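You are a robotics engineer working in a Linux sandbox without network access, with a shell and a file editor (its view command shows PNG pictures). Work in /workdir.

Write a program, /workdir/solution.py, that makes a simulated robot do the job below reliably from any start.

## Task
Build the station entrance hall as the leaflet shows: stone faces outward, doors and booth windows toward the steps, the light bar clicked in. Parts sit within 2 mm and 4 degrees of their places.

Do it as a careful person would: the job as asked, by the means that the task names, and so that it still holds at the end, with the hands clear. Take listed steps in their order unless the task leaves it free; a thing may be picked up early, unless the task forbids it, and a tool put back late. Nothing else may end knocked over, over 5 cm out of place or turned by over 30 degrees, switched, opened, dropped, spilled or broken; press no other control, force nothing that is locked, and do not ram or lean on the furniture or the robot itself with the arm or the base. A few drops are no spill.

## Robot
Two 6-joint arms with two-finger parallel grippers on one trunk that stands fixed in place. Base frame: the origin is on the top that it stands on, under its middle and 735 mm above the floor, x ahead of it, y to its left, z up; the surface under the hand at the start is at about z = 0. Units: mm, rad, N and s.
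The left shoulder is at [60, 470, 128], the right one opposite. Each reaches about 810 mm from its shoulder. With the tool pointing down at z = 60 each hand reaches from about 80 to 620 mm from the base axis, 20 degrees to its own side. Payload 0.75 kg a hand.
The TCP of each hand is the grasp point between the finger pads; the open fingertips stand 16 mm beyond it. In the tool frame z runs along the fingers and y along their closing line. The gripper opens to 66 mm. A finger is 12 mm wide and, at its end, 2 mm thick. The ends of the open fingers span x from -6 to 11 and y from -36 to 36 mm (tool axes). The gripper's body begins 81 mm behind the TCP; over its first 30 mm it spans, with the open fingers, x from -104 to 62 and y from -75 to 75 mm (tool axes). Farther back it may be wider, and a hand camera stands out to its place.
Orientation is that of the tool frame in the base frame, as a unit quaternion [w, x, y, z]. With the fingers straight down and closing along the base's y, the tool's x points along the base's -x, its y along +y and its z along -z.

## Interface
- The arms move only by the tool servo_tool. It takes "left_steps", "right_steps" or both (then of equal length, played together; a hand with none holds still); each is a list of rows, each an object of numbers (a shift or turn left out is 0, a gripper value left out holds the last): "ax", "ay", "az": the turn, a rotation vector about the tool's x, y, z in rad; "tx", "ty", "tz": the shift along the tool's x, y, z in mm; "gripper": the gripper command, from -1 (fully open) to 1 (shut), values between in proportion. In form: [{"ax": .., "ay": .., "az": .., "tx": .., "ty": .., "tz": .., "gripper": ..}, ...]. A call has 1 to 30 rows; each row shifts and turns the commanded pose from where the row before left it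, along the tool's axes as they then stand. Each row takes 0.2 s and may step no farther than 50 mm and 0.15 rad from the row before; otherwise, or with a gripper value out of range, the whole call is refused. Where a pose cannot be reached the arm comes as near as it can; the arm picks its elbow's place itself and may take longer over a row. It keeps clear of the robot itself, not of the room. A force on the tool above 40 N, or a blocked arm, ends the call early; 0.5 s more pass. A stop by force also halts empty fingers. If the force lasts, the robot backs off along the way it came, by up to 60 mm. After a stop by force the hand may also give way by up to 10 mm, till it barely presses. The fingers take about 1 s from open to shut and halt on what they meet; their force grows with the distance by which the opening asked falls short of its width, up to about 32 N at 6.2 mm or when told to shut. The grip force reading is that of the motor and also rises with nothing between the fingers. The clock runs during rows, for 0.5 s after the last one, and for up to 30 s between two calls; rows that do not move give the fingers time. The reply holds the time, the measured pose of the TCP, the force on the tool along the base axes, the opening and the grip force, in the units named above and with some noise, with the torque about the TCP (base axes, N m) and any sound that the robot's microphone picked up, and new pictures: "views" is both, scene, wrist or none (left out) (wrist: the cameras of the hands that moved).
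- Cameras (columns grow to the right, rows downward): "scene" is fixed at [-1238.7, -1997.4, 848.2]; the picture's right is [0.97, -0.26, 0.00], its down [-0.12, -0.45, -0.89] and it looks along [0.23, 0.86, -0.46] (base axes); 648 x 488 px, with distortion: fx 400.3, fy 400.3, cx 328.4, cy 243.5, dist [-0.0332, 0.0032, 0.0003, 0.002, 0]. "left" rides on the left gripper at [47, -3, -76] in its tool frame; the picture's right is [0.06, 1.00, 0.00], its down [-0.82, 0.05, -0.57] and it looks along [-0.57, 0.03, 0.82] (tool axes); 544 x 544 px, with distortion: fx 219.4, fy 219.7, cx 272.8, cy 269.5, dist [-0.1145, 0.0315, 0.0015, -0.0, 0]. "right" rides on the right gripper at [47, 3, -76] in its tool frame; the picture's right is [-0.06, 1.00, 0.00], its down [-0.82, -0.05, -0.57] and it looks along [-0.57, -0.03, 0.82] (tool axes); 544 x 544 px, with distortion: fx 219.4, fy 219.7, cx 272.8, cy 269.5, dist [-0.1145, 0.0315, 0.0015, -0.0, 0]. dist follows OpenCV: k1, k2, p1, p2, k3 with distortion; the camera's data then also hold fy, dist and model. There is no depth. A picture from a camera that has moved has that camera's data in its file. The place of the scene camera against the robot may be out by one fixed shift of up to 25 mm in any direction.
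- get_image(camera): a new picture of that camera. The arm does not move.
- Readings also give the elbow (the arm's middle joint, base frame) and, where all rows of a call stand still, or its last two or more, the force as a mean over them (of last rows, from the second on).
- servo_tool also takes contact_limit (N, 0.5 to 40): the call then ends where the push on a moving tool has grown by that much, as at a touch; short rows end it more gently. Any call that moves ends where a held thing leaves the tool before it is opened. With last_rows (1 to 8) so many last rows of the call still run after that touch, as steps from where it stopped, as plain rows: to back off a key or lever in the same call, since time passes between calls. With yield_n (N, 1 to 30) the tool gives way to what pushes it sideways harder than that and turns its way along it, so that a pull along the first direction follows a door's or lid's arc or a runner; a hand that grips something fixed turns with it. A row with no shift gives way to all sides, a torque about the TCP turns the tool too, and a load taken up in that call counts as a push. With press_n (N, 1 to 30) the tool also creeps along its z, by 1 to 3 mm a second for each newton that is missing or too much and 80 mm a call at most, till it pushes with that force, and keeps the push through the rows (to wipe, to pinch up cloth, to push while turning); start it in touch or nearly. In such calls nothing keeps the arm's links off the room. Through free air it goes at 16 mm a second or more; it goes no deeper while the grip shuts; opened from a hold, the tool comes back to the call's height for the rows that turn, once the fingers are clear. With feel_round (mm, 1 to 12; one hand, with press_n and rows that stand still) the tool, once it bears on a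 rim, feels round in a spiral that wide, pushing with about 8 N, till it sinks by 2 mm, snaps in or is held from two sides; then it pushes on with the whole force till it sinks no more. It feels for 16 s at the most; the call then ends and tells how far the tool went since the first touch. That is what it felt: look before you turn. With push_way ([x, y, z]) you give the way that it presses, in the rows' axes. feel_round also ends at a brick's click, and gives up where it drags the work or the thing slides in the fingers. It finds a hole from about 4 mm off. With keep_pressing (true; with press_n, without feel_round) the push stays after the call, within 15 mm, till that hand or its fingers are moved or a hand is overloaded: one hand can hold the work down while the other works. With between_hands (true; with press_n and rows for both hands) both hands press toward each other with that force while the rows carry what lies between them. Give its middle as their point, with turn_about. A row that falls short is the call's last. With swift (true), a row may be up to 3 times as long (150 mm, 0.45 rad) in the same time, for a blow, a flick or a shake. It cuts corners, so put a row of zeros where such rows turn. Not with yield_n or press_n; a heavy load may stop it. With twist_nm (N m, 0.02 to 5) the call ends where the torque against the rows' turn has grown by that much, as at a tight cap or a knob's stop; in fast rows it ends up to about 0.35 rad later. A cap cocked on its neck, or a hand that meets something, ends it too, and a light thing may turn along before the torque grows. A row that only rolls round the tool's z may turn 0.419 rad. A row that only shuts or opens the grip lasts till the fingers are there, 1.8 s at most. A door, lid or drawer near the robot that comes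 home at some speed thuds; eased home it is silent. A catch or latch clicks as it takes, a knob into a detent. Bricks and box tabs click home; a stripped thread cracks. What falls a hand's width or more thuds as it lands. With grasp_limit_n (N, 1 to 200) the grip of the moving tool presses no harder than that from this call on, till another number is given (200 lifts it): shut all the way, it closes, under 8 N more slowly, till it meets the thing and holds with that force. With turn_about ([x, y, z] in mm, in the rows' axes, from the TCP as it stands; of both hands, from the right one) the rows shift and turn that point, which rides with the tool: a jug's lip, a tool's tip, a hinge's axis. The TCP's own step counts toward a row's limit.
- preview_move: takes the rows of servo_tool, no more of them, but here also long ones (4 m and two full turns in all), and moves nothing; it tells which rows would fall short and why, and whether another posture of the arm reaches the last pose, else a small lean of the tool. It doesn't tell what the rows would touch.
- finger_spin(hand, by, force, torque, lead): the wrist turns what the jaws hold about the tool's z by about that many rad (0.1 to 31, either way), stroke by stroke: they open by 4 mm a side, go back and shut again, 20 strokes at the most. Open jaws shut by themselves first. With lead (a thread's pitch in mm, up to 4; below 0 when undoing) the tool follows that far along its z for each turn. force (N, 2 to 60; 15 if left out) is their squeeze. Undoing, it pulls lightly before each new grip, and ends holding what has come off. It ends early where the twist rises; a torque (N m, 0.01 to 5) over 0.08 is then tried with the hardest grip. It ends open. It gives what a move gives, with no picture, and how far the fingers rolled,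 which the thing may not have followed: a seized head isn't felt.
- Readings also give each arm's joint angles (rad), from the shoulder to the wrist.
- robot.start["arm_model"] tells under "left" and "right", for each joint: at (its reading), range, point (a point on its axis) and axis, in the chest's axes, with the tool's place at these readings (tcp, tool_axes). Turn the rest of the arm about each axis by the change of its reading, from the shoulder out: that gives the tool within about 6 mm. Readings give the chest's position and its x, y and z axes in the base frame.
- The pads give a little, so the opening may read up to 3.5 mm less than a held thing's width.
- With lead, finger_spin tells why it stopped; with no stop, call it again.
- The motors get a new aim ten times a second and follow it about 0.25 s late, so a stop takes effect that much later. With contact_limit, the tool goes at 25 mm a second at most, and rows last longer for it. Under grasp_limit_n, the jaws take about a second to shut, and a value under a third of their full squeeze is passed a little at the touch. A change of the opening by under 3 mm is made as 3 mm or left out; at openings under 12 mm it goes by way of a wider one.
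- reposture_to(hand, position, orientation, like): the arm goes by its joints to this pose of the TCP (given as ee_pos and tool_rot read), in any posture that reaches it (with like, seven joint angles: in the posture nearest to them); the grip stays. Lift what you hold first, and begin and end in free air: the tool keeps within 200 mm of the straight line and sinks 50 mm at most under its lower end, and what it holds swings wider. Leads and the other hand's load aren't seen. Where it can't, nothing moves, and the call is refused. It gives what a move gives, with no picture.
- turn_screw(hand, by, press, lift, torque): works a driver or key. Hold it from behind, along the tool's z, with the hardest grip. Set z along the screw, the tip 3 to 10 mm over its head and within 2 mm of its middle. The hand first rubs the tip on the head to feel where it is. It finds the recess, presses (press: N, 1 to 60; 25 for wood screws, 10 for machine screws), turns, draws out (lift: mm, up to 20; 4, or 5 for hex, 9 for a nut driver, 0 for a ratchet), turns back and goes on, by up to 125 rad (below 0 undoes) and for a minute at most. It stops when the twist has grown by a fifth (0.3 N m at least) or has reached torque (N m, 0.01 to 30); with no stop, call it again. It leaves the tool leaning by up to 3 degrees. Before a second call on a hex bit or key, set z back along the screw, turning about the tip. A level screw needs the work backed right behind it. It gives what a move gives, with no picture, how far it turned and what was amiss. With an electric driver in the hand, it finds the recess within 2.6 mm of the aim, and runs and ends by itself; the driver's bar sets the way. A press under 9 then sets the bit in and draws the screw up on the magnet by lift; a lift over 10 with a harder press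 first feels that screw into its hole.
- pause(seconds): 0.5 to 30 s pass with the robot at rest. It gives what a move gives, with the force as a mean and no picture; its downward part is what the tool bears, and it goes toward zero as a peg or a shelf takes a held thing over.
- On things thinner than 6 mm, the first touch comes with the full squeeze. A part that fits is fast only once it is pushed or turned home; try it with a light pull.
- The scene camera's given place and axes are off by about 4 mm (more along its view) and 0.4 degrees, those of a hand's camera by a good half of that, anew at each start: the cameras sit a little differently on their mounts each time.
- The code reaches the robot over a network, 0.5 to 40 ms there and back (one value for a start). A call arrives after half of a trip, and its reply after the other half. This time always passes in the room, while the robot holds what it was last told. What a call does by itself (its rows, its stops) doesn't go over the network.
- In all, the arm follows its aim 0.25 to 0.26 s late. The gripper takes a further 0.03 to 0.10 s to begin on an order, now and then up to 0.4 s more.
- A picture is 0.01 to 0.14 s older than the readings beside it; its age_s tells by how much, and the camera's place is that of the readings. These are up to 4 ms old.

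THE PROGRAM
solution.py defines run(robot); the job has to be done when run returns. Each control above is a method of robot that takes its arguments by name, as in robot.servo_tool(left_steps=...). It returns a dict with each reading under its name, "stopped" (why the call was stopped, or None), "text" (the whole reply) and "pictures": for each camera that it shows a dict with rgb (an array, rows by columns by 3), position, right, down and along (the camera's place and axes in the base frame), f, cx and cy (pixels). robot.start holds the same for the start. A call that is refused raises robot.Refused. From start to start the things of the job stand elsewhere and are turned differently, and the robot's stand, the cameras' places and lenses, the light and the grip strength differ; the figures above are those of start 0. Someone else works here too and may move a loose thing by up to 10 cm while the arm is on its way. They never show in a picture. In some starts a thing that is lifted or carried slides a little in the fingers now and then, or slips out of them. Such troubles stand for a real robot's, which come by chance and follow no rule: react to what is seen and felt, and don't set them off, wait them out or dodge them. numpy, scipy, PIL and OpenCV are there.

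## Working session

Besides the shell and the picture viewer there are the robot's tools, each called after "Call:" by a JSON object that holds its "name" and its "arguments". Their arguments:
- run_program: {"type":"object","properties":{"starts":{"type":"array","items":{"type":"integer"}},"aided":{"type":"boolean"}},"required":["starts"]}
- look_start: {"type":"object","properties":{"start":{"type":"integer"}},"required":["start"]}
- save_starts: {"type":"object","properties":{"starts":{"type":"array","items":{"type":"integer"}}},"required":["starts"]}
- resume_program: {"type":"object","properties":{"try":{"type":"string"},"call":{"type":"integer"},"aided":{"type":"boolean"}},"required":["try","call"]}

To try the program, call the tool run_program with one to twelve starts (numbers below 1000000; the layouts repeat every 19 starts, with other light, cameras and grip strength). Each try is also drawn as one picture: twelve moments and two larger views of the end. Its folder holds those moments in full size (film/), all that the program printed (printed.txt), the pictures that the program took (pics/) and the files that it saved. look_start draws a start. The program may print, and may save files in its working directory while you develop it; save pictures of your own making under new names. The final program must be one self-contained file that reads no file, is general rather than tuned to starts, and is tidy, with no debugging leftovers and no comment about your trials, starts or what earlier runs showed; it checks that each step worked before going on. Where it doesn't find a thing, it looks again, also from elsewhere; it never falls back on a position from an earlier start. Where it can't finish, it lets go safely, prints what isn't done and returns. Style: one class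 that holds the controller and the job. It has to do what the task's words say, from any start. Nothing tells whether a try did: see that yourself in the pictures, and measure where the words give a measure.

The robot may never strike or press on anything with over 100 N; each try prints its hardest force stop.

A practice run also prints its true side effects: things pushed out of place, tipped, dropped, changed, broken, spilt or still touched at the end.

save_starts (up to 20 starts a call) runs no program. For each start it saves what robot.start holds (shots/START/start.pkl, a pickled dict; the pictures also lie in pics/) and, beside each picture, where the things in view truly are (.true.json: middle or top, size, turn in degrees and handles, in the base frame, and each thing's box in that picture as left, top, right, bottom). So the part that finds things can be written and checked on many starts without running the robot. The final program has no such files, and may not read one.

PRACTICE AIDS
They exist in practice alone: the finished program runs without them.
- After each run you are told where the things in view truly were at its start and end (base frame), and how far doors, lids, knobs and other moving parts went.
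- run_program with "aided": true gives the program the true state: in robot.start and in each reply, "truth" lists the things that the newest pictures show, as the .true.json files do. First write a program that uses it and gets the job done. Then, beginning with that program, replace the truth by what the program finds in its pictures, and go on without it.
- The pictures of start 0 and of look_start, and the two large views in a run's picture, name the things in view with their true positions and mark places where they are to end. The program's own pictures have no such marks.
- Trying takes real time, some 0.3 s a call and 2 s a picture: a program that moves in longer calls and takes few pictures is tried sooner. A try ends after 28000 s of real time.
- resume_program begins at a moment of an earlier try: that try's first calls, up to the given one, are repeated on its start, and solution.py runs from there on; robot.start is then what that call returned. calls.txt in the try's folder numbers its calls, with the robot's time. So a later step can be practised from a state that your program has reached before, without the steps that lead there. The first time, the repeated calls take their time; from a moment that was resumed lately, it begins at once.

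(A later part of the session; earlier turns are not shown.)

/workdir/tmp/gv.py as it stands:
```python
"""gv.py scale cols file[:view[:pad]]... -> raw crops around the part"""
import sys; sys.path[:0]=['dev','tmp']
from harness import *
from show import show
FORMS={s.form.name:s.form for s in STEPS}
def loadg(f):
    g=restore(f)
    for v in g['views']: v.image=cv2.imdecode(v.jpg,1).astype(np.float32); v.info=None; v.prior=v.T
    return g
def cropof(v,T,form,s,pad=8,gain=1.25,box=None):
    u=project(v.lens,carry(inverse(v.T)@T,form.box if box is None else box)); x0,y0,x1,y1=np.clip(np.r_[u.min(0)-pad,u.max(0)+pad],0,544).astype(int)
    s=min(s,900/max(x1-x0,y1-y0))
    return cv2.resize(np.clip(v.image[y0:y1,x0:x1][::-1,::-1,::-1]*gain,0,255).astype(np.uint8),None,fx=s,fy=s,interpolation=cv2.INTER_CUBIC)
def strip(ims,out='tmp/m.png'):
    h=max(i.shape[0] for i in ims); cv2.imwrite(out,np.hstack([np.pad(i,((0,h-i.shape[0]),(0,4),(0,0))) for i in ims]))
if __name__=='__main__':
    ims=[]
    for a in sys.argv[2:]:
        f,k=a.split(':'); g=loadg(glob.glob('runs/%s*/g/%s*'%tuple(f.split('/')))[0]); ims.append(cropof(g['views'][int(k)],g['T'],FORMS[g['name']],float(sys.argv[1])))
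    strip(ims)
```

```bash
cd /workdir && cat src/e_control.py dev/harness.py
```

```text
# ---------------------------------------------------------------- controller

# Spreads of an arm's errors: joint zeros, sag per N m, the shoulder's pose, the camera's mount.
ARM_SPREADS = np.r_[[3 * DEG] * 6, [0.3 * DEG] * 6, 3, 3, 4, [0.4 * DEG] * 3, [2.5] * 3, [0.3 * DEG] * 3]
# The first sight of the plate fixes the world's frame, so both shoulders may be off together.
COMMON_ERROR = np.zeros((3, 48))
COMMON_ERROR[0, [12, 36]] = COMMON_ERROR[1, [13, 37]] = 40
COMMON_ERROR[2, [17, 41, 36]] = np.array([1, 1, -2 * SHOULDER['left'][1]]) * 5 * DEG
ERROR_PRIOR = np.diag(np.tile(ARM_SPREADS, 2) ** 2) + COMMON_ERROR.T @ COMMON_ERROR
JOINT_LEVERS = np.array([450, 450, 350, 200, 250, 100])
MARGINS = (18, 8)
FAIR, SURE = 0.46, 0.72  # the merits from which a find counts, and from which it is beyond doubt
FAINT = 0.24  # the share of a held part's outline that has to be found
WORK_REACH = 490.0  # parts are taken to lie no farther to the left or right of the plate
EASY = 3.0  # the cost below which a grip counts as easy
MOST_SLIDE = 12.0  # a part that has slid farther in the fingers is set down and taken anew
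RESERVE = 6.0  # a way must stay allowed if the hand comes this much nearer to its shoulder
SAG = 15.0  # the room that is kept under a carried part, in case it slides
BUMP = 10.0  # in N: an empty hand that is pushed up harder than this has met something
SQUEEZES = {'turret': 13}  # in N, for parts with an edge that would dig into the pads
MODEL_NOISE = np.linalg.inv(tightness(0.25, 0.06))
STIFFNESS = np.array([43, 265, 227, 10, 37, 10]) * 1100.0  # of the joints, in N mm per rad
# How tightly a placed part keeps its pose; how a held one does, if it sits firm and if it has slid.
SOCKET_SLACK, STOREY_SLACK = tightness((0.35, 0.35, 0.2), (0.6, 0.6, 0.3)), tightness((1.5, 1.5, 0.4), (0.2, 0.2, 0.4))
FIRM, SLID = tightness((1, 0.35, 1), (0.5, 1.5, 0.35)), tightness((4, 0.5, 4), (0.8, 7, 0.5))
PECKS = [0 * X, 0 * X] + [spin(Z * k * 2.4) @ Y * (1 + 0.08 * k) for k in range(14)]
HOMES = {'right': frame((270, -430, 260), downward(0)),
         'left': frame((250, 400, 260), downward(-40 * DEG, 20 * DEG))}
# Where to look for the plate; bearing, slant and distance of the looks at it; spots and bearings of a survey.
PLATE_LOOKS = ((330, -250), (330, -420), (330, -80), (220, -250))
CALIBRATION_LOOKS = {'right': ((0, 10, 330), (60, 20, 290), (120, 0, 270), (170, -15, 270), (60, -20, 280),
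                               (-30, 20, 280), (-80, 0, 260)),
                     'left': ((-65, 35, 390), (-45, 45, 370), (-85, 50, 360))}
SURVEYS = {'right': ((250, -480, 0), (440, -470, -30), (130, -280, 60), (120, -80, 60), (270, -30, 30), (430, -40, 60)),
           'left': ((130, 110, -60), (280, 130, -90), (440, 130, -30), (380, 40, -90))}


class Trouble(Exception):
    """A step did not work."""


class Builder:
    """Drives the robot and builds the hall."""

    def __init__(self, robot):
        self.robot = robot
        self.random = np.random.default_rng(1)
        self.errors, self.doubt, self.fixes = np.zeros(48), ERROR_PRIOR, []
        self.arms = [Record(name=name, slot=slice(24 * i, 24 * i + 24), aim=None, held=None, hold=None, greens=[])
                     for i, name in enumerate(HANDS)]
        self.right, self.left = self.arms
        self.read(robot.start)
        for arm in self.arms:
            picture = robot.start['pictures'][arm.name]
            u, _, v = np.linalg.svd(np.c_[picture['right'], picture['down'], picture['along']])
            arm.mount = inverse(chain(arm.name, arm.q)[0]) @ frame(picture['position'], u @ v)
            arm.lens = np.r_[picture['f'], picture['fy'], picture['cx'], picture['cy'], picture['dist'][:4]]
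        self.scenery, self.keep_out = [body(form, frame()) for form in ROOM], [body(UNSEEN, frame())]
        self.plate, self.things, self.views, self.mirages = None, [], [], {}
        self.reserve, self.standard, self.deposits, self.adrift = RESERVE, FAIR, [], False

    # ---- readings and calibration

    def read(self, reply):
        """Takes in a reply; the joint angles are sharpened by the pose that comes with them."""
        self.reply = reply
        for arm in self.arms:
            q = np.delete(reply[arm.name + '_joint angles'], 2) * JOINT_SIGNS[arm.name]
            turn = Rotation.from_quat(np.roll(reply[arm.name + '_tool_rot'], -1)).as_matrix()
            T, points, axes = chain(arm.name, q)
            J = jacobian(points, axes, T[:3, 3])
            weighted = J.T @ tightness(0.08, 0.05)
            miss = offset(frame(reply[arm.name + '_ee_pos'], turn), T)
            arm.q = q + np.linalg.solve(weighted @ J + np.eye(6) / 0.0004 ** 2, weighted @ miss)
            arm.aim = arm.q if arm.aim is None else arm.aim
            arm.opening = reply[arm.name + '_grip_width']
            arm.force = np.array(reply[arm.name + '_contact_force'])
            if arm.held is not None:
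                arm.held.T = self.tool(arm) @ arm.hold

    def shoulder_error(self, arm):
        return nudge(frame(SHOULDER[arm.name]), self.errors[arm.slot][12:18]) @ frame(-SHOULDER[arm.name])

    def joint_error(self, arm, q):
        return self.errors[arm.slot][:6] + self.errors[arm.slot][6:12] * gravity_torques(arm.name, q)

    def tool(self, arm, q=None):
        """Where the tool truly is at these joint readings."""
        q = arm.q if q is None else q
        return self.shoulder_error(arm) @ chain(arm.name, q + self.joint_error(arm, q))[0]

    def eye(self, arm):
        """The camera's pose in the tool's frame."""
        return nudge(arm.mount, self.errors[arm.slot][18:])

    def readings_for(self, arm, T, limits=EASY_RANGE):
        """The joint readings at which the tool is truly at T, or None out of range."""
        q = joints_of(arm.name, inverse(self.shoulder_error(arm)) @ T)
        if q is None:
            return None
        q = q - self.joint_error(arm, q - self.joint_error(arm, q))
        q[5] = (q[5] + np.pi) % (2 * np.pi) - np.pi
        return q if ((q > limits[0]) & (q < limits[1])).all() else None

    def camera(self, arm, q):
        """The camera's pose at these readings and how it depends on the arm's errors."""
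        B = self.shoulder_error(arm)
        T, points, axes = chain(arm.name, q + self.joint_error(arm, q))
        T = B @ T
        C = T @ self.eye(arm)
        J = jacobian(carry(B, points), axes @ B[:3, :3].T, C[:3, 3])
        rates = np.zeros((6, len(self.errors)))
        rates[:, arm.slot] = np.hstack([J, J * gravity_torques(arm.name, q), lever(SHOULDER[arm.name], C),
                                        np.kron(np.eye(2), T[:3, :3])])
        return C, rates

    def learn(self, view):
        """Refits the arms' errors, given one more view whose true pose has been found."""
        seen = np.linalg.inv(view.spread) - view.info
        place = nudge(view.T, np.linalg.solve(seen + 1e-4 * np.eye(6), view.info @ offset(view.T, view.prior)))
        self.fixes.append((view.arm, view.q, place, np.linalg.solve(np.eye(6) + seen @ MODEL_NOISE, seen)))
        early = sum(arm is view.arm for arm, *_ in self.fixes) < 6
        for _ in range(3 if early else 1):
            H = np.linalg.inv(ERROR_PRIOR)
            pull = -H @ self.errors
            for arm, q, T, info in self.fixes:
                C, J = self.camera(arm, q)
                miss = offset(T, C)
                weighted = J.T @ info / (1 if early else 1 + miss @ info @ miss / 60)
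                H, pull = H + weighted @ J, pull + weighted @ miss
            self.doubt = np.linalg.inv(H)
            self.errors = self.errors + self.doubt @ pull
        for fixture in self.scenery[1:len(ROOM)]:
            fixture.T = self.shoulder_error(self.right)

    def blank(self, arm, q, beside=None):
        """The view that an arm's camera has at these readings, and the other arm at those, still without a picture."""
        (C, J), other = self.camera(arm, q), self.other(arm)
        screens = self.limbs(arm, q, arm.opening) + self.limbs(other, other.q if beside is None else beside, other.opening)
        return Record(arm=arm, q=q, lens=arm.lens, T=C, prior=C, screens=screens, eye=self.eye(arm),
                      jaws=(arm.opening / 2 + 3.5) * (arm.held is not None),
                      info=np.linalg.inv(J @ self.doubt @ J.T + 4 * MODEL_NOISE))

    def snap(self, arm):
        """A view with its picture. Each camera's gains are set by the mat, which fills much of its first ones."""
        view = self.blank(arm, arm.q)
        rgb = self.robot.get_image(camera=arm.name)['pictures'][arm.name]['rgb']
        arm.greens = (arm.greens + [greenest(rgb)])[:5]
        lack = np.log(1.05 * COLOURS[MAT] / np.maximum(np.median(arm.greens, 0), 1))
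        view.image = np.minimum(rgb * np.exp(lack - np.clip(lack, -0.08, 0.08)) + 0.5, 255).astype(np.uint8)
        return view

    # ---- motion

    def rows(self, arm, poses, stretch=1):
        """The steps of the tool that lead its command through these poses."""
        rows, T = [], chain(arm.name, arm.aim)[0]
        for pose in poses:
            way = offset(pose, T)
            n = int(max(np.linalg.norm(way[:3]) / 48, np.linalg.norm(way[3:]) / 0.145) / stretch) + 1
            for _ in range(n):
                row = np.r_[way[:3] @ T[:3, :3], way[3:] @ T[:3, :3]] / n
                rows.append(dict(zip(('tx', 'ty', 'tz', 'ax', 'ay', 'az'), row.tolist())))
                T = nudge(T, way / n)
        return rows

    def send(self, arm, aims, rest=0, **options):
        """Plays joint aims as rows; returns why the robot stopped early, if it did."""
        rows = self.rows(arm, [chain(arm.name, aim)[0] for aim in aims])
        rows += [{'tz': 0.0}] * rest
        for i in range(0, len(rows), 30):
            self.read(self.robot.servo_tool(**{arm.name + '_steps': rows[i:i + 30]}, **options))
            if 'out of reach' in self.reply['text']:
                arm.aim = arm.q + FRICTION_MIDDLE
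                raise Trouble('the arm fell short')
            if self.reply['stopped']:
                break
        arm.aim = aims[-1] if len(aims) else arm.aim
        return self.reply['stopped']

    def follow(self, arm, path, rest=0, touching=False, **options):
        """Leads the joints along a path of readings, each ahead by the lag that friction causes."""
        aims, at, aim, lead = [], arm.q, arm.aim, arm.aim - arm.q
        for q in path:
            moves = np.abs(q - at) > 0.05 * DEG
            lead = np.where(moves, FRICTION_MIDDLE + np.sign(q - at) * FRICTION_BAND, lead)
            aim, at = np.where(moves, q + lead, aim), np.where(moves, q, at)
            aims.append(aim)
        stopped = self.send(arm, aims, rest, **options)
        if stopped:
            arm.aim = arm.q + FRICTION_MIDDLE
        elif not touching:
            lag = arm.aim - arm.q
            lag = np.where(moves, lag + 0.6 * (lead - lag), lag)
            arm.aim = arm.q + np.clip(lag, FRICTION_MIDDLE - 1.3 * FRICTION_BAND,
                                      FRICTION_MIDDLE + 1.3 * FRICTION_BAND)
        return stopped

    def straight(self, arm, start, goal, step=30):
        """The readings along a straight way of the tool, or None where they leave the range."""
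        way = offset(goal, start)
        n = int(max(np.linalg.norm(way[:3]) / step, np.linalg.norm(way[3:]) / (step * 0.004))) + 1
        path = [self.readings_for(arm, nudge(start, way * (i + 1) / n), FULL_RANGE) for i in range(n)]
        return None if any(q is None for q in path) else path

    def glide(self, arm, goal, step=30, **options):
        """Takes the tool straight to the goal, or just short of it at the arm's full stretch."""
        for short in (0, 3):
            path = self.straight(arm, self.tool(arm), shifted(goal, inward(arm.name, goal) * short), step)
            if path is not None:
                return self.follow(arm, path, **options)
        raise Trouble('a pose is out of reach')

    def grip(self, arm, opening, **options):
        order = float(np.clip(1 - opening / 33, -1, 1))
        self.read(self.robot.servo_tool(**{arm.name + '_steps': [{'gripper': order}]}, **options))


"""logging, overlays, truth comparison and checkpoints around src/*"""
import glob,pickle,sys,time,os,io,traceback,resource
os.environ.setdefault('OMP_NUM_THREADS','1'); os.environ.setdefault('OPENBLAS_NUM_THREADS','1')
SRC=os.environ.get('SRC','/workdir/src')
_code=''.join(open(f).read() for f in sorted(glob.glob(SRC+'/[a-y]_*.py')))
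_name='/workdir/tmp/all.py'
if os.path.basename(os.getcwd()).count('_start'):
    _name=os.path.abspath('all.py')
open(_name,'w').write(_code)
exec(compile(_code,_name,'exec'))
cv2.setNumThreads(1)
np.set_printoptions(precision=2,suppress=True,linewidth=170)
def d6(x): return np.r_[x[:3],np.degrees(x[3:])].round(2)
def s6(x): return '[%.1f %.1f %.1f | %.1f %.1f %.1f]'%tuple(d6(x))
def overlay(view,lines,s=3,pad=25,box=None):
    L=[l for l in lines if l.view is view or l.view.image is view.image]
    U=[project(view.lens,carry(inverse(l.view.T)@l.thing.T,l.points)) for l in L]
    if box is None:
        A=np.vstack(U) if U else np.array([[0,0],[544,544]]); box=np.clip(np.r_[A.min(0)-pad,A.max(0)+pad],0,544)
    x0,y0,x1,y1=[int(v) for v in box]
    if x1-x0<8 or y1-y0<8: x0,y0,x1,y1,s=0,0,544,544,1
    s=max(1,min(s,800//max(x1-x0,y1-y0)))
    im=cv2.resize(np.ascontiguousarray(view.image[y0:y1,x0:x1,::-1]).astype(np.uint8),None,fx=s,fy=s,interpolation=cv2.INTER_CUBIC)
    for l,u in zip(L,U):
        for p,w in zip(((u-[x0,y0]+.5)*s-.5).round().astype(int),l.weight):
            cv2.circle(im,(int(p[0]),int(p[1])),1 if s>2 else 0,(0,255,0) if w>.4 else (0,0,255),-1)
    return np.ascontiguousarray(im[::-1,::-1])
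NAMES={'bench':'double bench','booth':'ticket booth','side wall':'short side wall','roof':'gabled roof','turret':'clock turret'}
def _shapes():
    out={}
    for k,v in list(globals().items()):
        if k.isupper():
            if isinstance(v,Record) and hasattr(v,'planes'): out[k]=v
            elif isinstance(v,list):
                for i,w in enumerate(v):
                    if isinstance(w,Record): out['%s.%d'%(k,i)]=w
    return out
SHAPES=_shapes(); IDS={}
for k,v in SHAPES.items(): IDS.setdefault(id(v),k)
class Pk(pickle.Pickler):
    def persistent_id(s,o): return IDS.get(id(o)) if isinstance(o,Record) else None
class Upk(pickle.Unpickler):
    def persistent_load(s,k): return SHAPES[k]
def save(o,f):
    with open(f,'wb') as h: Pk(h).dump(o)
def restore(f): return Upk(open(f,'rb')).load()
def note(r): return ' / '.join(x for x in r['text'].split('\n') if not x.startswith(('left_','right_','clock','chest','truth','right joints','left joints','left:','right:')))[:300]
LIMITS=dict(wall=600,troubles=3)
class Proxy:
    def __init__(s,robot,n=0): s.robot=robot; s.n=n; s.start=robot.start; s.Refused=robot.Refused; s.t0=time.time(); s.log=[]; s.clock=robot.start.get('clock',0); s.last=[]
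    def __getattr__(s,k):
        f=getattr(s.robot,k)
        def call(**kw):
            s.n+=1
            if time.time()-s.t0>LIMITS['wall']: raise KeyboardInterrupt('wall limit')
            if time.process_time()>LIMITS.get('cpu',1e9): raise KeyboardInterrupt('cpu limit')
            try: r=f(**kw)
            except s.robot.Refused as e: print('  REFUSED',k,str(e)[:200]); raise
            s.clock=r.get('clock',s.clock)
            if r.get('truth'): s.last=r['truth']
            s.log.append((s.n,k,{a:(b if not a.endswith('steps') else len(b)) for a,b in kw.items()},{a:b for a,b in r.items() if a!='pictures'}))
            if k=='servo_tool':
                t=note(r)
                if r['stopped'] or 'heard' in t or 'click' in t or 'thud' in t or 'sound' in t or 'out of reach' in t: print('   #%d STOP/NOTE'%s.n,r['stopped'],'|',t)
            return r
        return call
_fit=fit; LAST=[]
def fit(views,things,others):
    lines=_fit(views,things,others); LAST[:]=[views,things,lines]; return lines
class Dev(Builder):
    verbose=1
    def __init__(s,robot,resume=None):
        os.makedirs('o',exist_ok=True); s.t0=time.time(); s.verbose=1
        if resume:
            s.robot=Proxy(robot,resume[1]); s.reply=robot.start; vars(s).update(restore('/workdir/runs/%s/ck_%d.pkl'%resume))
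            s.adrift=False
            for t in s.things: t.racked=getattr(t,'racked',t.shape.high[2]>90 and not t.done)
        else: super().__init__(Proxy(robot))
    def say(s,*a): print('#%d %.0fs c%.0f'%(s.robot.n,s.robot.clock,time.process_time()),*a)
    def checkpoint(s):
        st={k:v for k,v in vars(s).items() if k not in('robot','reply','views','t0','verbose')}; st['views']=[]
        save(st,'ck_%d.pkl'%s.robot.n)
    def true_plate(s):
        n=int(os.getcwd().split('start')[-1])%19
        return upright(352,-200-100*(n in(13,14,15)),21,-90*DEG)
    def versus(s,thing):
        T=s.true_plate()@inverse(s.plate.T)@thing.T; form=thing.shape; c=carry(T,form.middle)
        C=[t for t in s.robot.last if t['name']==NAMES.get(form.name,form.name)]; tilt=np.degrees(np.arccos(np.clip(T[2,2],-1,1)))
        at='at (%.1f %.1f %.1f) yaw %.1f tilt %.1f'%(*c,heading(T)/DEG,tilt)
        if not C: return at
        t=min(C,key=lambda t:np.linalg.norm(t['centre']-c)); m=360/form.turns if form is not DOME else 1e-3; dy=(heading(T)/DEG-t['yaw']+m/2)%m-m/2
        bad=np.linalg.norm(c-t['centre'])>4 or (abs(dy)>6 and t['tilt']<40) or abs(tilt-t['tilt'])>8
        return at+' truth %s %.0f %d'%(np.array(t['centre']),t['yaw'],t['tilt'])+' BAD'*bool(bad)
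    def pics(s,tag,thing):
        views,things,lines=LAST
        for v in views:
            u=project(v.lens,carry(inverse(v.T)@thing.T,thing.shape.box)); b=np.clip(np.r_[u.min(0)-40,u.max(0)+40],0,544)
            cv2.imwrite('o/%04d_%s_%s.jpg'%(s.robot.n,tag,v.arm.name[0]),overlay(v,lines,3,box=b),[1,90])
    def dump(s,tag,thing,views):
        os.makedirs('g',exist_ok=True); W=s.plate.T@inverse(s.true_plate()); c=carry(inverse(W)@thing.T,thing.shape.middle)
        C=[t for t in s.robot.last if t['name']==NAMES.get(thing.shape.name,thing.shape.name)]; t=min(C,key=lambda t:np.linalg.norm(t['centre']-c)) if C else None
        save(dict(name=thing.shape.name,T=thing.T,W=W,truth=t,held=thing is s.right.held,goal=getattr(s,'goal',None),others=[body(b.shape,b.T) for b in s.scenery+s.things if b is not thing],
             views=[Record(T=v.T,lens=v.lens,screens=v.screens,hand=v.arm.name,jpg=cv2.imencode('.jpg',v.image.astype(np.uint8),[1,97,cv2.IMWRITE_JPEG_SAMPLING_FACTOR,cv2.IMWRITE_JPEG_SAMPLING_FACTOR_444])[1]) for v in views]),'g/%04d_%s_%s.pkl'%(s.robot.n,tag,thing.shape.name.replace(' ','')))
    def set_up(s):
        super().set_up(); s.say('set up; missing',[f.name for f in s.missing()])
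        for t in s.things: print('    %-13s merit %.2f share %.2f'%(t.shape.name,t.merit,t.share),s.versus(t))
        sd=np.sqrt(np.diag(s.doubt))
        for a in s.arms: print('   ',a.name,'joints',np.degrees(s.errors[a.slot][:6]),'base',s6(s.errors[a.slot][12:18]),'eye',s6(s.errors[a.slot][18:]),'sd',s6(sd[a.slot][18:]))
    def register(s,v):
        n=len(s.fixes); super().register(v)
        if s.verbose>2: s.say('register',v.arm.name,len(s.fixes)>n,'share %.2f n %d'%(v.share,v.count),s6(offset(v.T,v.prior)))
    def persist(s,tries,task,*args):
        n=getattr(task,'__name__','')
        if n=='install': s.checkpoint(); s.say('=== step',[t is s.pending()[0] for t in STEPS].index(True),s.pending()[0].form.name)
        elif n=='straighten': s.checkpoint(); s.say('=== step 98 final')
        elif n=='make_way' and args[0] is FRAME: s.say('=== step 99 way')
        def counted(*a):
            try: return task(*a)
            except Trouble:
                LIMITS['seen']=LIMITS.get('seen',0)+1
                if LIMITS['seen']>LIMITS.get('total',99): traceback.print_exc(limit=0,file=sys.stdout); raise KeyboardInterrupt('too many setbacks')
                raise
        return super().persist(min(tries,LIMITS['troubles']),counted,*args)
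    def straighten(s,bound):
        s.final=1; r=super().straighten(LIMITS.pop('bound',bound)); s.final=0; s.say('straight',r); return r
    def verify(s,thing): s.say('VERIFY',thing.shape.name,'share %.2f n %d'%(thing.share,thing.count)); return super().verify(thing)
    def inspect(s,thing):
        f=super().inspect(thing); s.say('inspect',thing.shape.name,'NONE' if f is None else 'merit %.2f share %.2f front %.1f '%(f.merit,f.share,f.front)+s.versus(f)); return f
    def refine(s,views,thing,info):
        T=thing.T; super().refine(views,thing,info)
        if getattr(s,'taking',0): s.say('  refine share %.2f n %d'%(thing.share,thing.count),s6(offset(thing.T,T))); s.pics('take',thing); s.dump('take',thing,views)
    def grasp(s,arm,thing,grip):
        G=thing.T@inverse(grip.hold); s.say('take',arm.name,thing.shape.name,'point',grip.point,'axis',grip.axis,'cost %.1f'%grip.cost,'tool z',G[:3,2],'x',G[:3,0]); s.taking=1
        try: ok=super().grasp(arm,thing,grip)
        finally: s.taking=0
        s.say('  taken' if ok else '  no way','opening %.1f'%arm.opening, s6(offset(arm.hold,grip.hold)) if ok else ''); return ok
    def sights(s,views,learn=True):
        P=[v.T for v in views]; V=super().sights(views,learn); s.cams=' '.join('%.1f/%.2f'%(np.linalg.norm(v.T[:3,3]-p[:3,3]),v.share) for v,p in zip(V,P))
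        low=sorted((t.share,t.count,t.shape.name[:6]) for t in s.things if t.done and t.count>15)
        if low: s.cams+=' low %.2f/%d/%s'%low[0]
        if getattr(s,'final',0) and not s.right.held:
            s.dump('final',s.things[-1],V)
            for t in s.things:
                if t.done and t.place[2,3]>50: s.say('   ',t.shape.name,'share %.2f n %d'%(t.share,t.count),s6(offset(t.T,t.place)))
        return V
    def gauge(s,thing,views,close,wide):
        T=thing.T; V=super().gauge(thing,views,close,wide); tries,q=s.trials; del s.trials; best=[t for t in tries if t.views is V][0]
        s.say('  gauge n %d(%s)'%(best.count,'+'.join('%d'%v.count for v in V)),' '.join('%s%.2f/%.1f(%.1f)'%('*'*(t is best),t.share,g,np.abs(carry(t.T,thing.shape.box)-carry(T,thing.shape.box)).max()) for t,g in zip(tries,q)),'change',s6(offset(thing.T,T)),'cams',s.cams)
        print('          ',s.versus(thing),*(['goal',s6(offset(thing.T,s.goal))] if getattr(s,'goal',None) is not None else []))
        LAST[:]=[V,[best],best.lines]; thing.shape is BOOTH and print('    front vote %.1f'%marks(V,thing)[0]); s.pics('gauge',thing); s.dump('gauge',thing,views); return V
    def seat(s,step,base,place):
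        s.goal=place; s.checkpoint()
        try: return super().seat(step,base,place)
        finally: s.goal=None
    def bring(s,arm,T,step=10,**o):
        r=super().bring(arm,T,step,**o)
        if getattr(s,'goal',None) is not None: s.say('  bring to %.1f ->'%(T[2,3]-s.goal[2,3]),s6(offset(arm.held.T,s.goal)),'F',arm.force)
        return r
    def press(s,arm,forces):
        n=len(s.robot.log); T=s.tool(arm); r=super().press(arm,forces); P=[np.array(x[3]['right_ee_pos'])-s.robot.log[n-1][3]['right_ee_pos'] for x in s.robot.log[n:]]
        s.say('  press',r,' '.join('(%.1f %.1f %.1f)F%.0f'%(*p,x[3]['right_contact_force'][2]) for p,x in zip(P,s.robot.log[n:]))); return r
    def watch(s,T,earlier=()):
        r=super().watch(T,earlier); s.say('  AGAIN from' if earlier else '  watch from',(s.blank(s.left,s.left.q).T[:3,3]-T[:3,3]).round(),len(r)); return r
    def set_down(s,arm,T):
        s.say('set down at',T[:3,3].round(),'up',T[2,:3].round(1)); return super().set_down(arm,T)
def main(robot,job,cls=None,resume=None):
    out=sys.stdout; sys.stdout=open('log.txt','w',buffering=1); b=None
    try:
        b=(cls or Dev)(robot,resume); job(b)
    except BaseException: traceback.print_exc(file=sys.stdout); print(traceback.format_exc().strip().split('\n')[-1][:150],file=out)
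    finally:
        if b is not None:
            b.say('END wall %.0f rss %d MB'%(time.time()-b.t0,resource.getrusage(0).ru_maxrss/1024)); pickle.dump(b.robot.log,open('calls.pkl','wb'))
        sys.stdout=out
class Clumsy(Dev):
    """lets go on purpose: LIMITS['drops'] = {(step, 'lift' | 'hover')}"""
    def due(s,phase):
        k=([t is s.pending()[0] for t in STEPS].index(True),phase) if s.pending() else None
        if k in LIMITS['drops'] and s.right.held is not None and s.right.held.shape is s.pending()[0].form: LIMITS['drops'].remove(k); return True
    def drop(s,arm):
        s.say('DROP',arm.held.shape.name,'from',arm.held.T[:3,3].round()); s.grip(arm,max(arm.opening+8,13)); s.robot.pause(seconds=1); s.grip(arm,0); s.check_grip(arm); s.say('  caught again')
    def grasp(s,arm,thing,grip):
        ok=super().grasp(arm,thing,grip)
        if ok and arm is s.right and s.due('lift'): s.bring(arm,shifted(arm.held.T,Z*28)); s.drop(arm)
        return ok
    def watch(s,T,earlier=()):
        if s.due('hover'): s.drop(s.right)
        return super().watch(T,earlier)
    def install(s):
        if [t is s.pending()[0] for t in STEPS].index(True)>LIMITS.get('last',99): raise KeyboardInterrupt('done')
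        return super().install()
```

```bash
cd /workdir && cat tmp/q7.py tmp/replay.py tmp/r.sh dev/sub.py; ls runs | tail -8; grep -n "inspect\|set up\|merit" runs/047_start112/log.txt | head -40
```

```text
from replay import *
b=Rp(sys.argv[1]); b.begin(int(sys.argv[2])); b.list()
"""offline state from the pictures of an unaided run"""
from gv import *
import json
class Rp(Builder):
    def __init__(s,run):
        s.run=run; n=int(run.split('start')[-1]); s.n=n%19; s.start=pickle.load(open(f'shots/{s.n}/start.pkl','rb')); Builder.__init__(s,s)
        s.files={int(os.path.basename(f).split('_')[0]):f for f in glob.glob(f'runs/{run}/pics/*.png') if not os.path.basename(f).startswith('000')}
        for a in s.arms: a.q=s.readings_for(a,HOMES[a.name])
    def get_image(s,camera): return {'pictures':{camera:{'rgb':cv2.imread(s.cur)[...,::-1].copy()}}}
    def goto(s,i):
        f=s.cur=s.files[i]; arm=s.right if 'right' in f else s.left; j=json.load(open(f[:-3]+'json'))
        u,_,v=np.linalg.svd(np.c_[j['right'],j['down'],j['along']]); T=frame(j['position'],u@v)@inverse(arm.mount)
        arm.q=next(q for k in range(9) for q in [joints_of(arm.name,shifted(T,inward(arm.name,T)*k*.5))] if q is not None); return arm
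    def view(s,i,reg=True):
        v=s.snap(s.goto(i))
        if reg and s.plate is not None: s.register(v)
        return v
    def begin(s,n=17):
        I=sorted(s.files)[:n]; assert s.find_plate(s.view(I[0])); s.views=[]
        for i in I[1:]:
            if 'left' in s.files[i] and not s.things: s.take_in(s.views); s.right.q=s.readings_for(s.right,HOMES['right'])
            s.views.append(s.view(i))
        s.keep_out=[]
    def world(s,T): return upright(352,-200-100*(s.n in(13,14,15)),21,-90*DEG)@inverse(s.plate.T)@T
    def list(s):
        for t in s.things: T=s.world(t.T); print('  %-13s merit %.2f share %.2f'%(t.shape.name,getattr(t,'merit',0),t.share),carry(T,t.shape.middle).round(1),'yaw %.0f tilt %.0f'%(heading(T)/DEG,np.arccos(min(T[2,2],1))/DEG))
        print('  missing',[f.name for f in s.missing()])
    def load(s,ck):
        vars(s).update(restore('runs/%s/ck_%d.pkl'%(s.run,ck))); s.right,s.left=s.arms
        s.L=pickle.load(open('runs/%s/calls.pkl'%s.run,'rb')); G=[n for n,k,kw,r in s.L if k=='get_image']; s.pic=dict(zip(G,sorted(s.files)))
        for a in s.arms: a.held=None
    def at(s,call,reg=True):
        r=[r for n,k,kw,r in s.L if n<call and 'left_ee_pos' in r and 'left_joint angles' in r][-1]; s.read(r); return s.view(s.pic[call],reg)
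    def before(s,call,n=2): return [s.at(c) for c in sorted(c for c in s.pic if c<=call)[-n:]]
    def truth(s,call,name):
        return [t for t in [r['truth'] for n,k,kw,r in s.L if n<=call and r.get('truth')][-1] if t['name']==NAMES.get(name,name)]
    def true_pose(s,t,form):
        return s.plate.T@inverse(s.world(s.plate.T))@upright(*t['centre'],t['yaw']*DEG)@frame(-form.middle)
    def loud(s,n=1):
        ap=s.appraise; s.shown=[]
        def appraise(views,form,T):
            t=ap(views,form,T); g,a=evidence(views,form,t.T[None]); W=s.world(t.T)
            print('  merit %.2f share %.2f n %d gain/area %.2f area %.0f marks %s'%(t.merit,t.share,t.count,g[0]/(a[0]+1),a[0],np.round(marks(views,t),1)),carry(W,form.middle).round(1),'yaw %.0f tilt %.0f'%(heading(W)/DEG,np.arccos(min(W[2,2],1))/DEG))
            if len(s.shown)<n: s.shown.append(np.hstack([cv2.resize(overlay(v,LAST[2],4),(420,420)) for v in LAST[0]]))
            return t
        s.appraise=appraise
    def keep(s,f): save({k:v for k,v in vars(s).items() if k not in('robot','views','start','reply','snap','gauge')},f)
    def back(s,f):
        vars(s).update(restore(f)); s.right,s.left=s.arms; s.views=[]
    def built(s,n):
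        """the first n steps stand in their places; other things of these shapes are dropped"""
        s.things=[t for t in s.things if t.shape in ()] + [t for t in s.things if all(t.shape is not x.form for x in STEPS[:n+1])]
        for st in STEPS[:n]:
            T=s.plate.T@site_of(st); s.things.append(body(st.form,T,done=st,place=T,base=s.plate,doubted=False,racked=False,merit=1,share=1,front=3))
    def hold_at(s,i,k,width,pick=lambda g:g.cost<.1):
        st=STEPS[k]; arm=s.right; s.goto(i); arm.opening=width; goals=turns_of(st.form,s.plate.T@site_of(st))
        grip,s.goal=min([(g,T) for g in grips_of(st.form) if pick(g) for T in goals],key=lambda p:np.linalg.norm(offset(s.tool(arm)@p[0].hold,p[1])[3:]))
        b=body(st.form,s.goal,done=False,racked=False,merit=1,share=1,front=3); s.things.append(b)
        arm.held,arm.hold,arm.grip,arm.width=b,grip.hold,grip,width; arm.seen=inverse(s.eye(arm))@arm.hold; s.ims=[]
    def gh(s,i,touch,half=None,j=None):
        j=j or i+1; arm=s.right; b=arm.held; goal=s.goal; form=b.shape
        s.goto(j); s.goto(i); b.T=s.tool(arm)@arm.hold
        def sn(a): s.cur=s.files[i if a is s.right else j]; return Builder.snap(s,a)
        def ga(thing,views,c,w):
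            T=thing.T; V=Builder.gauge(s,thing,views,c,w); tries,q=s.trials
            for t,g in zip(tries,q): print('    %s share %.2f n %s g %.1f'%('*' if t.views is V else ' ',t.share,[int(v.count) for v in t.views],g),s6(offset(t.T,goal)),'sd',np.sqrt(np.diag(t.spread))[:3].round(1))
            best=[t for t in tries if t.views is V][0]
            def one(v):
                u=project(v.lens,carry(inverse(v.T)@T,form.box)); c=(u.max(0)+u.min(0))/2; h=half or np.ptp(u,axis=0).max()/2+8
                return cv2.resize(overlay(v,best.lines,6,box=np.r_[c-h,c+h]),(426,426),interpolation=cv2.INTER_AREA)
            s.ims+=[one(v) for v in V]; print('    cams',['%.2f/%d'%(v.share,v.count) for v in views]); return V
        s.snap,s.gauge=sn,ga
        print(i,'prior',s6(offset(b.T,goal))); ok=s.gauge_held(arm,s.arms,touch); print('   ->',ok,s6(offset(b.T,goal)),np.round(misfit(form,b.T,goal),1),'slide %.1f'%s.slide(arm))
        del s.snap,s.gauge
    def sheet(s,ims=None,cols=3):
        ims=list(ims or s.ims); ims+=[ims[0]*0]*(-len(ims)%cols); cv2.imwrite('tmp/m.png',np.vstack([np.hstack(ims[k:k+cols]) for k in range(0,len(ims),cols)]))
#!/bin/bash
cd /workdir; f=$1; shift; python -c "
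import sys; sys.path[:0]=['dev','tmp']; sys.argv=sys.argv[0:]; exec(open('tmp/$f.py').read())" "$@"
def sub(path, old, new, count=1):
    path='/workdir/'+path; s=open(path).read()
    assert old in s, (path, old)
    open(path,'w').write(s.replace(old,new,count))
046_start116
046_start117
046_start118
046_start119
047_start112
047_start113
047_start116
047_start120
1:#63 107s c74 inspect side wall merit 0.80 share 0.72 front 0.3 at (294.1 85.8 59.9) yaw -90.0 tilt 0.0 truth [295.  85.  59.] -90 0
2:#71 118s c75 inspect column merit 0.69 share 0.58 front 0.0 at (234.8 -23.0 62.2) yaw -90.7 tilt 0.0 truth [235. -25.  62.] -90 0
3:#79 129s c77 inspect column merit 0.73 share 0.63 front 0.0 at (234.1 55.8 63.3) yaw -89.0 tilt 0.0 truth [235.  55.  62.] -90 0
4:#85 137s c78 inspect column merit 0.76 share 0.66 front 0.0 at (234.2 95.8 63.3) yaw -89.2 tilt 0.0 truth [235.  95.  62.] -90 0
5:#91 145s c80 inspect column merit 0.82 share 0.72 front 0.0 at (234.2 135.9 63.2) yaw -90.5 tilt 0.0 truth [235. 135.  62.] -90 0
6:#99 155s c82 inspect turret merit 0.49 share 0.48 front 0.0 at (444.7 44.8 34.6) yaw -129.4 tilt 137.0 truth [366. 173.  31.] 158 0 BAD
7:#106 171s c87 inspect bench NONE
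8:#112 187s c90 inspect bench merit 0.54 share 0.49 front 0.0 at (110.3 -96.7 8.7) yaw -0.2 tilt 0.0 truth [111. -97.   9.] 179 0
9:#118 197s c92 inspect dome merit 0.71 share 0.62 front 0.0 at (230.1 -314.6 24.1) yaw -158.7 tilt 0.0 truth [ 231. -314.   24.] -10 0
10:#132 217s c128 set up; missing ['booth', 'bench']
11:    roof          merit 0.87 share 0.00 at (456.4 -533.2 29.0) yaw 155.3 tilt 0.0 truth [ 456. -531.   31.] 155 0
12:    window wall   merit 0.69 share 0.80 at (404.5 35.4 59.5) yaw -90.0 tilt 0.0 truth [405.  35.  59.] -90 0
13:    ceiling frame merit 0.93 share 0.00 at (274.7 -435.7 20.0) yaw -89.9 tilt 0.0 truth [ 275. -435.   20.] -90 0
14:    side wall     merit 0.74 share 0.69 at (294.2 -14.4 60.0) yaw -89.7 tilt 0.0 truth [295. -15.  59.] -90 0
15:    light bar     merit 0.86 share 0.00 at (458.7 -200.1 12.8) yaw 89.9 tilt 0.0
16:    column        merit 0.61 share 0.00 at (234.2 15.9 63.3) yaw -90.0 tilt 0.0 truth [235.  15.  62.] -90 0
17:    column        merit 0.69 share 0.53 at (234.3 -63.9 62.2) yaw -90.2 tilt 0.0 truth [235. -65.  62.] -90 0
18:    door wall     merit 0.72 share 0.76 at (349.5 35.6 59.4) yaw -89.9 tilt 0.0 truth [350.  35.  59.] -90 0
19:    side wall     merit 0.80 share 0.69 at (294.1 85.8 59.9) yaw -90.0 tilt 0.0 truth [295.  85.  59.] -90 0
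20:    column        merit 0.69 share 0.00 at (234.8 -23.0 62.2) yaw -90.7 tilt 0.0 truth [235. -25.  62.] -90 0
21:    column        merit 0.73 share 0.51 at (234.1 55.8 63.3) yaw -89.0 tilt 0.0 truth [235.  55.  62.] -90 0
22:    column        merit 0.76 share 0.53 at (234.2 95.8 63.3) yaw -89.2 tilt 0.0 truth [235.  95.  62.] -90 0
23:    column        merit 0.82 share 0.53 at (234.2 135.9 63.2) yaw -90.5 tilt 0.0 truth [235. 135.  62.] -90 0
24:    turret        merit 0.49 share 0.15 at (444.7 44.8 34.6) yaw -129.4 tilt 137.0 truth [366. 173.  31.] 158 0 BAD
25:    bench         merit 0.54 share 0.00 at (110.3 -96.7 8.7) yaw -0.2 tilt 0.0 truth [111. -97.   9.] 179 0
26:    dome          merit 0.71 share 0.00 at (230.1 -314.6 24.1) yaw -158.7 tilt 0.0
30:#140 262s c131 inspect light bar merit 0.91 share 0.77 front 0.0 at (459.5 -199.4 11.8) yaw 89.9 tilt 0.0 truth [ 458. -200.   13.] -90 0
40:#169 316s c140 inspect bench merit 0.59 share 0.53 front 0.0 at (110.5 -97.2 9.9) yaw -0.7 tilt 0.0 truth [111. -97.   9.] 179 0
70:#245 419s c169 inspect bench merit 0.57 share 0.50 front 0.0 at (102.1 -359.2 9.8) yaw 153.7 tilt 0.0 truth [ 103. -359.    9.] -26 0
99:#360 632s c240 inspect booth NONE
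101:#463 836s c323 inspect booth NONE
103:#566 1042s c407 inspect booth NONE
105:#660 1223s c480 inspect booth merit 0.47 share 0.45 front 6.9 at (359.7 160.9 26.7) yaw 158.7 tilt 30.9 truth [448.  41.  27.] -40 0 BAD
110:#685 1259s c485 inspect booth merit 0.40 share 0.38 front 8.0 at (362.0 160.0 26.0) yaw 161.7 tilt 30.9 truth [448.  41.  27.] -40 0 BAD
115:#708 1294s c489 inspect booth merit 0.39 share 0.36 front 8.8 at (362.9 160.7 26.2) yaw 160.9 tilt 28.9 truth [448.  41.  27.] -40 0 BAD
120:#730 1325s c493 inspect booth merit 0.41 share 0.38 front 9.0 at (363.3 160.0 26.3) yaw 160.9 tilt 29.6 truth [448.  41.  27.] -40 0 BAD
125:#754 1359s c497 inspect booth merit 0.39 share 0.36 front 9.0 at (364.8 158.8 26.3) yaw 164.7 tilt 28.5 truth [448.  41.  27.] -40 0 BAD
130:#776 1391s c501 inspect booth merit 0.41 share 0.40 front 9.0 at (365.5 157.7 26.5) yaw 163.1 tilt 30.8 truth [448.  41.  27.] -40 0 BAD
135:#800 1426s c505 inspect booth merit 0.40 share 0.39 front 9.6 at (363.0 160.2 26.0) yaw 162.0 tilt 26.3 truth [448.  41.  27.] -40 0 BAD
140:#825 1461s c509 inspect booth merit 0.38 share 0.36 front 9.6 at (364.0 157.8 26.1) yaw 160.6 tilt 29.8 truth [448.  41.  27.] -40 0 BAD
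```

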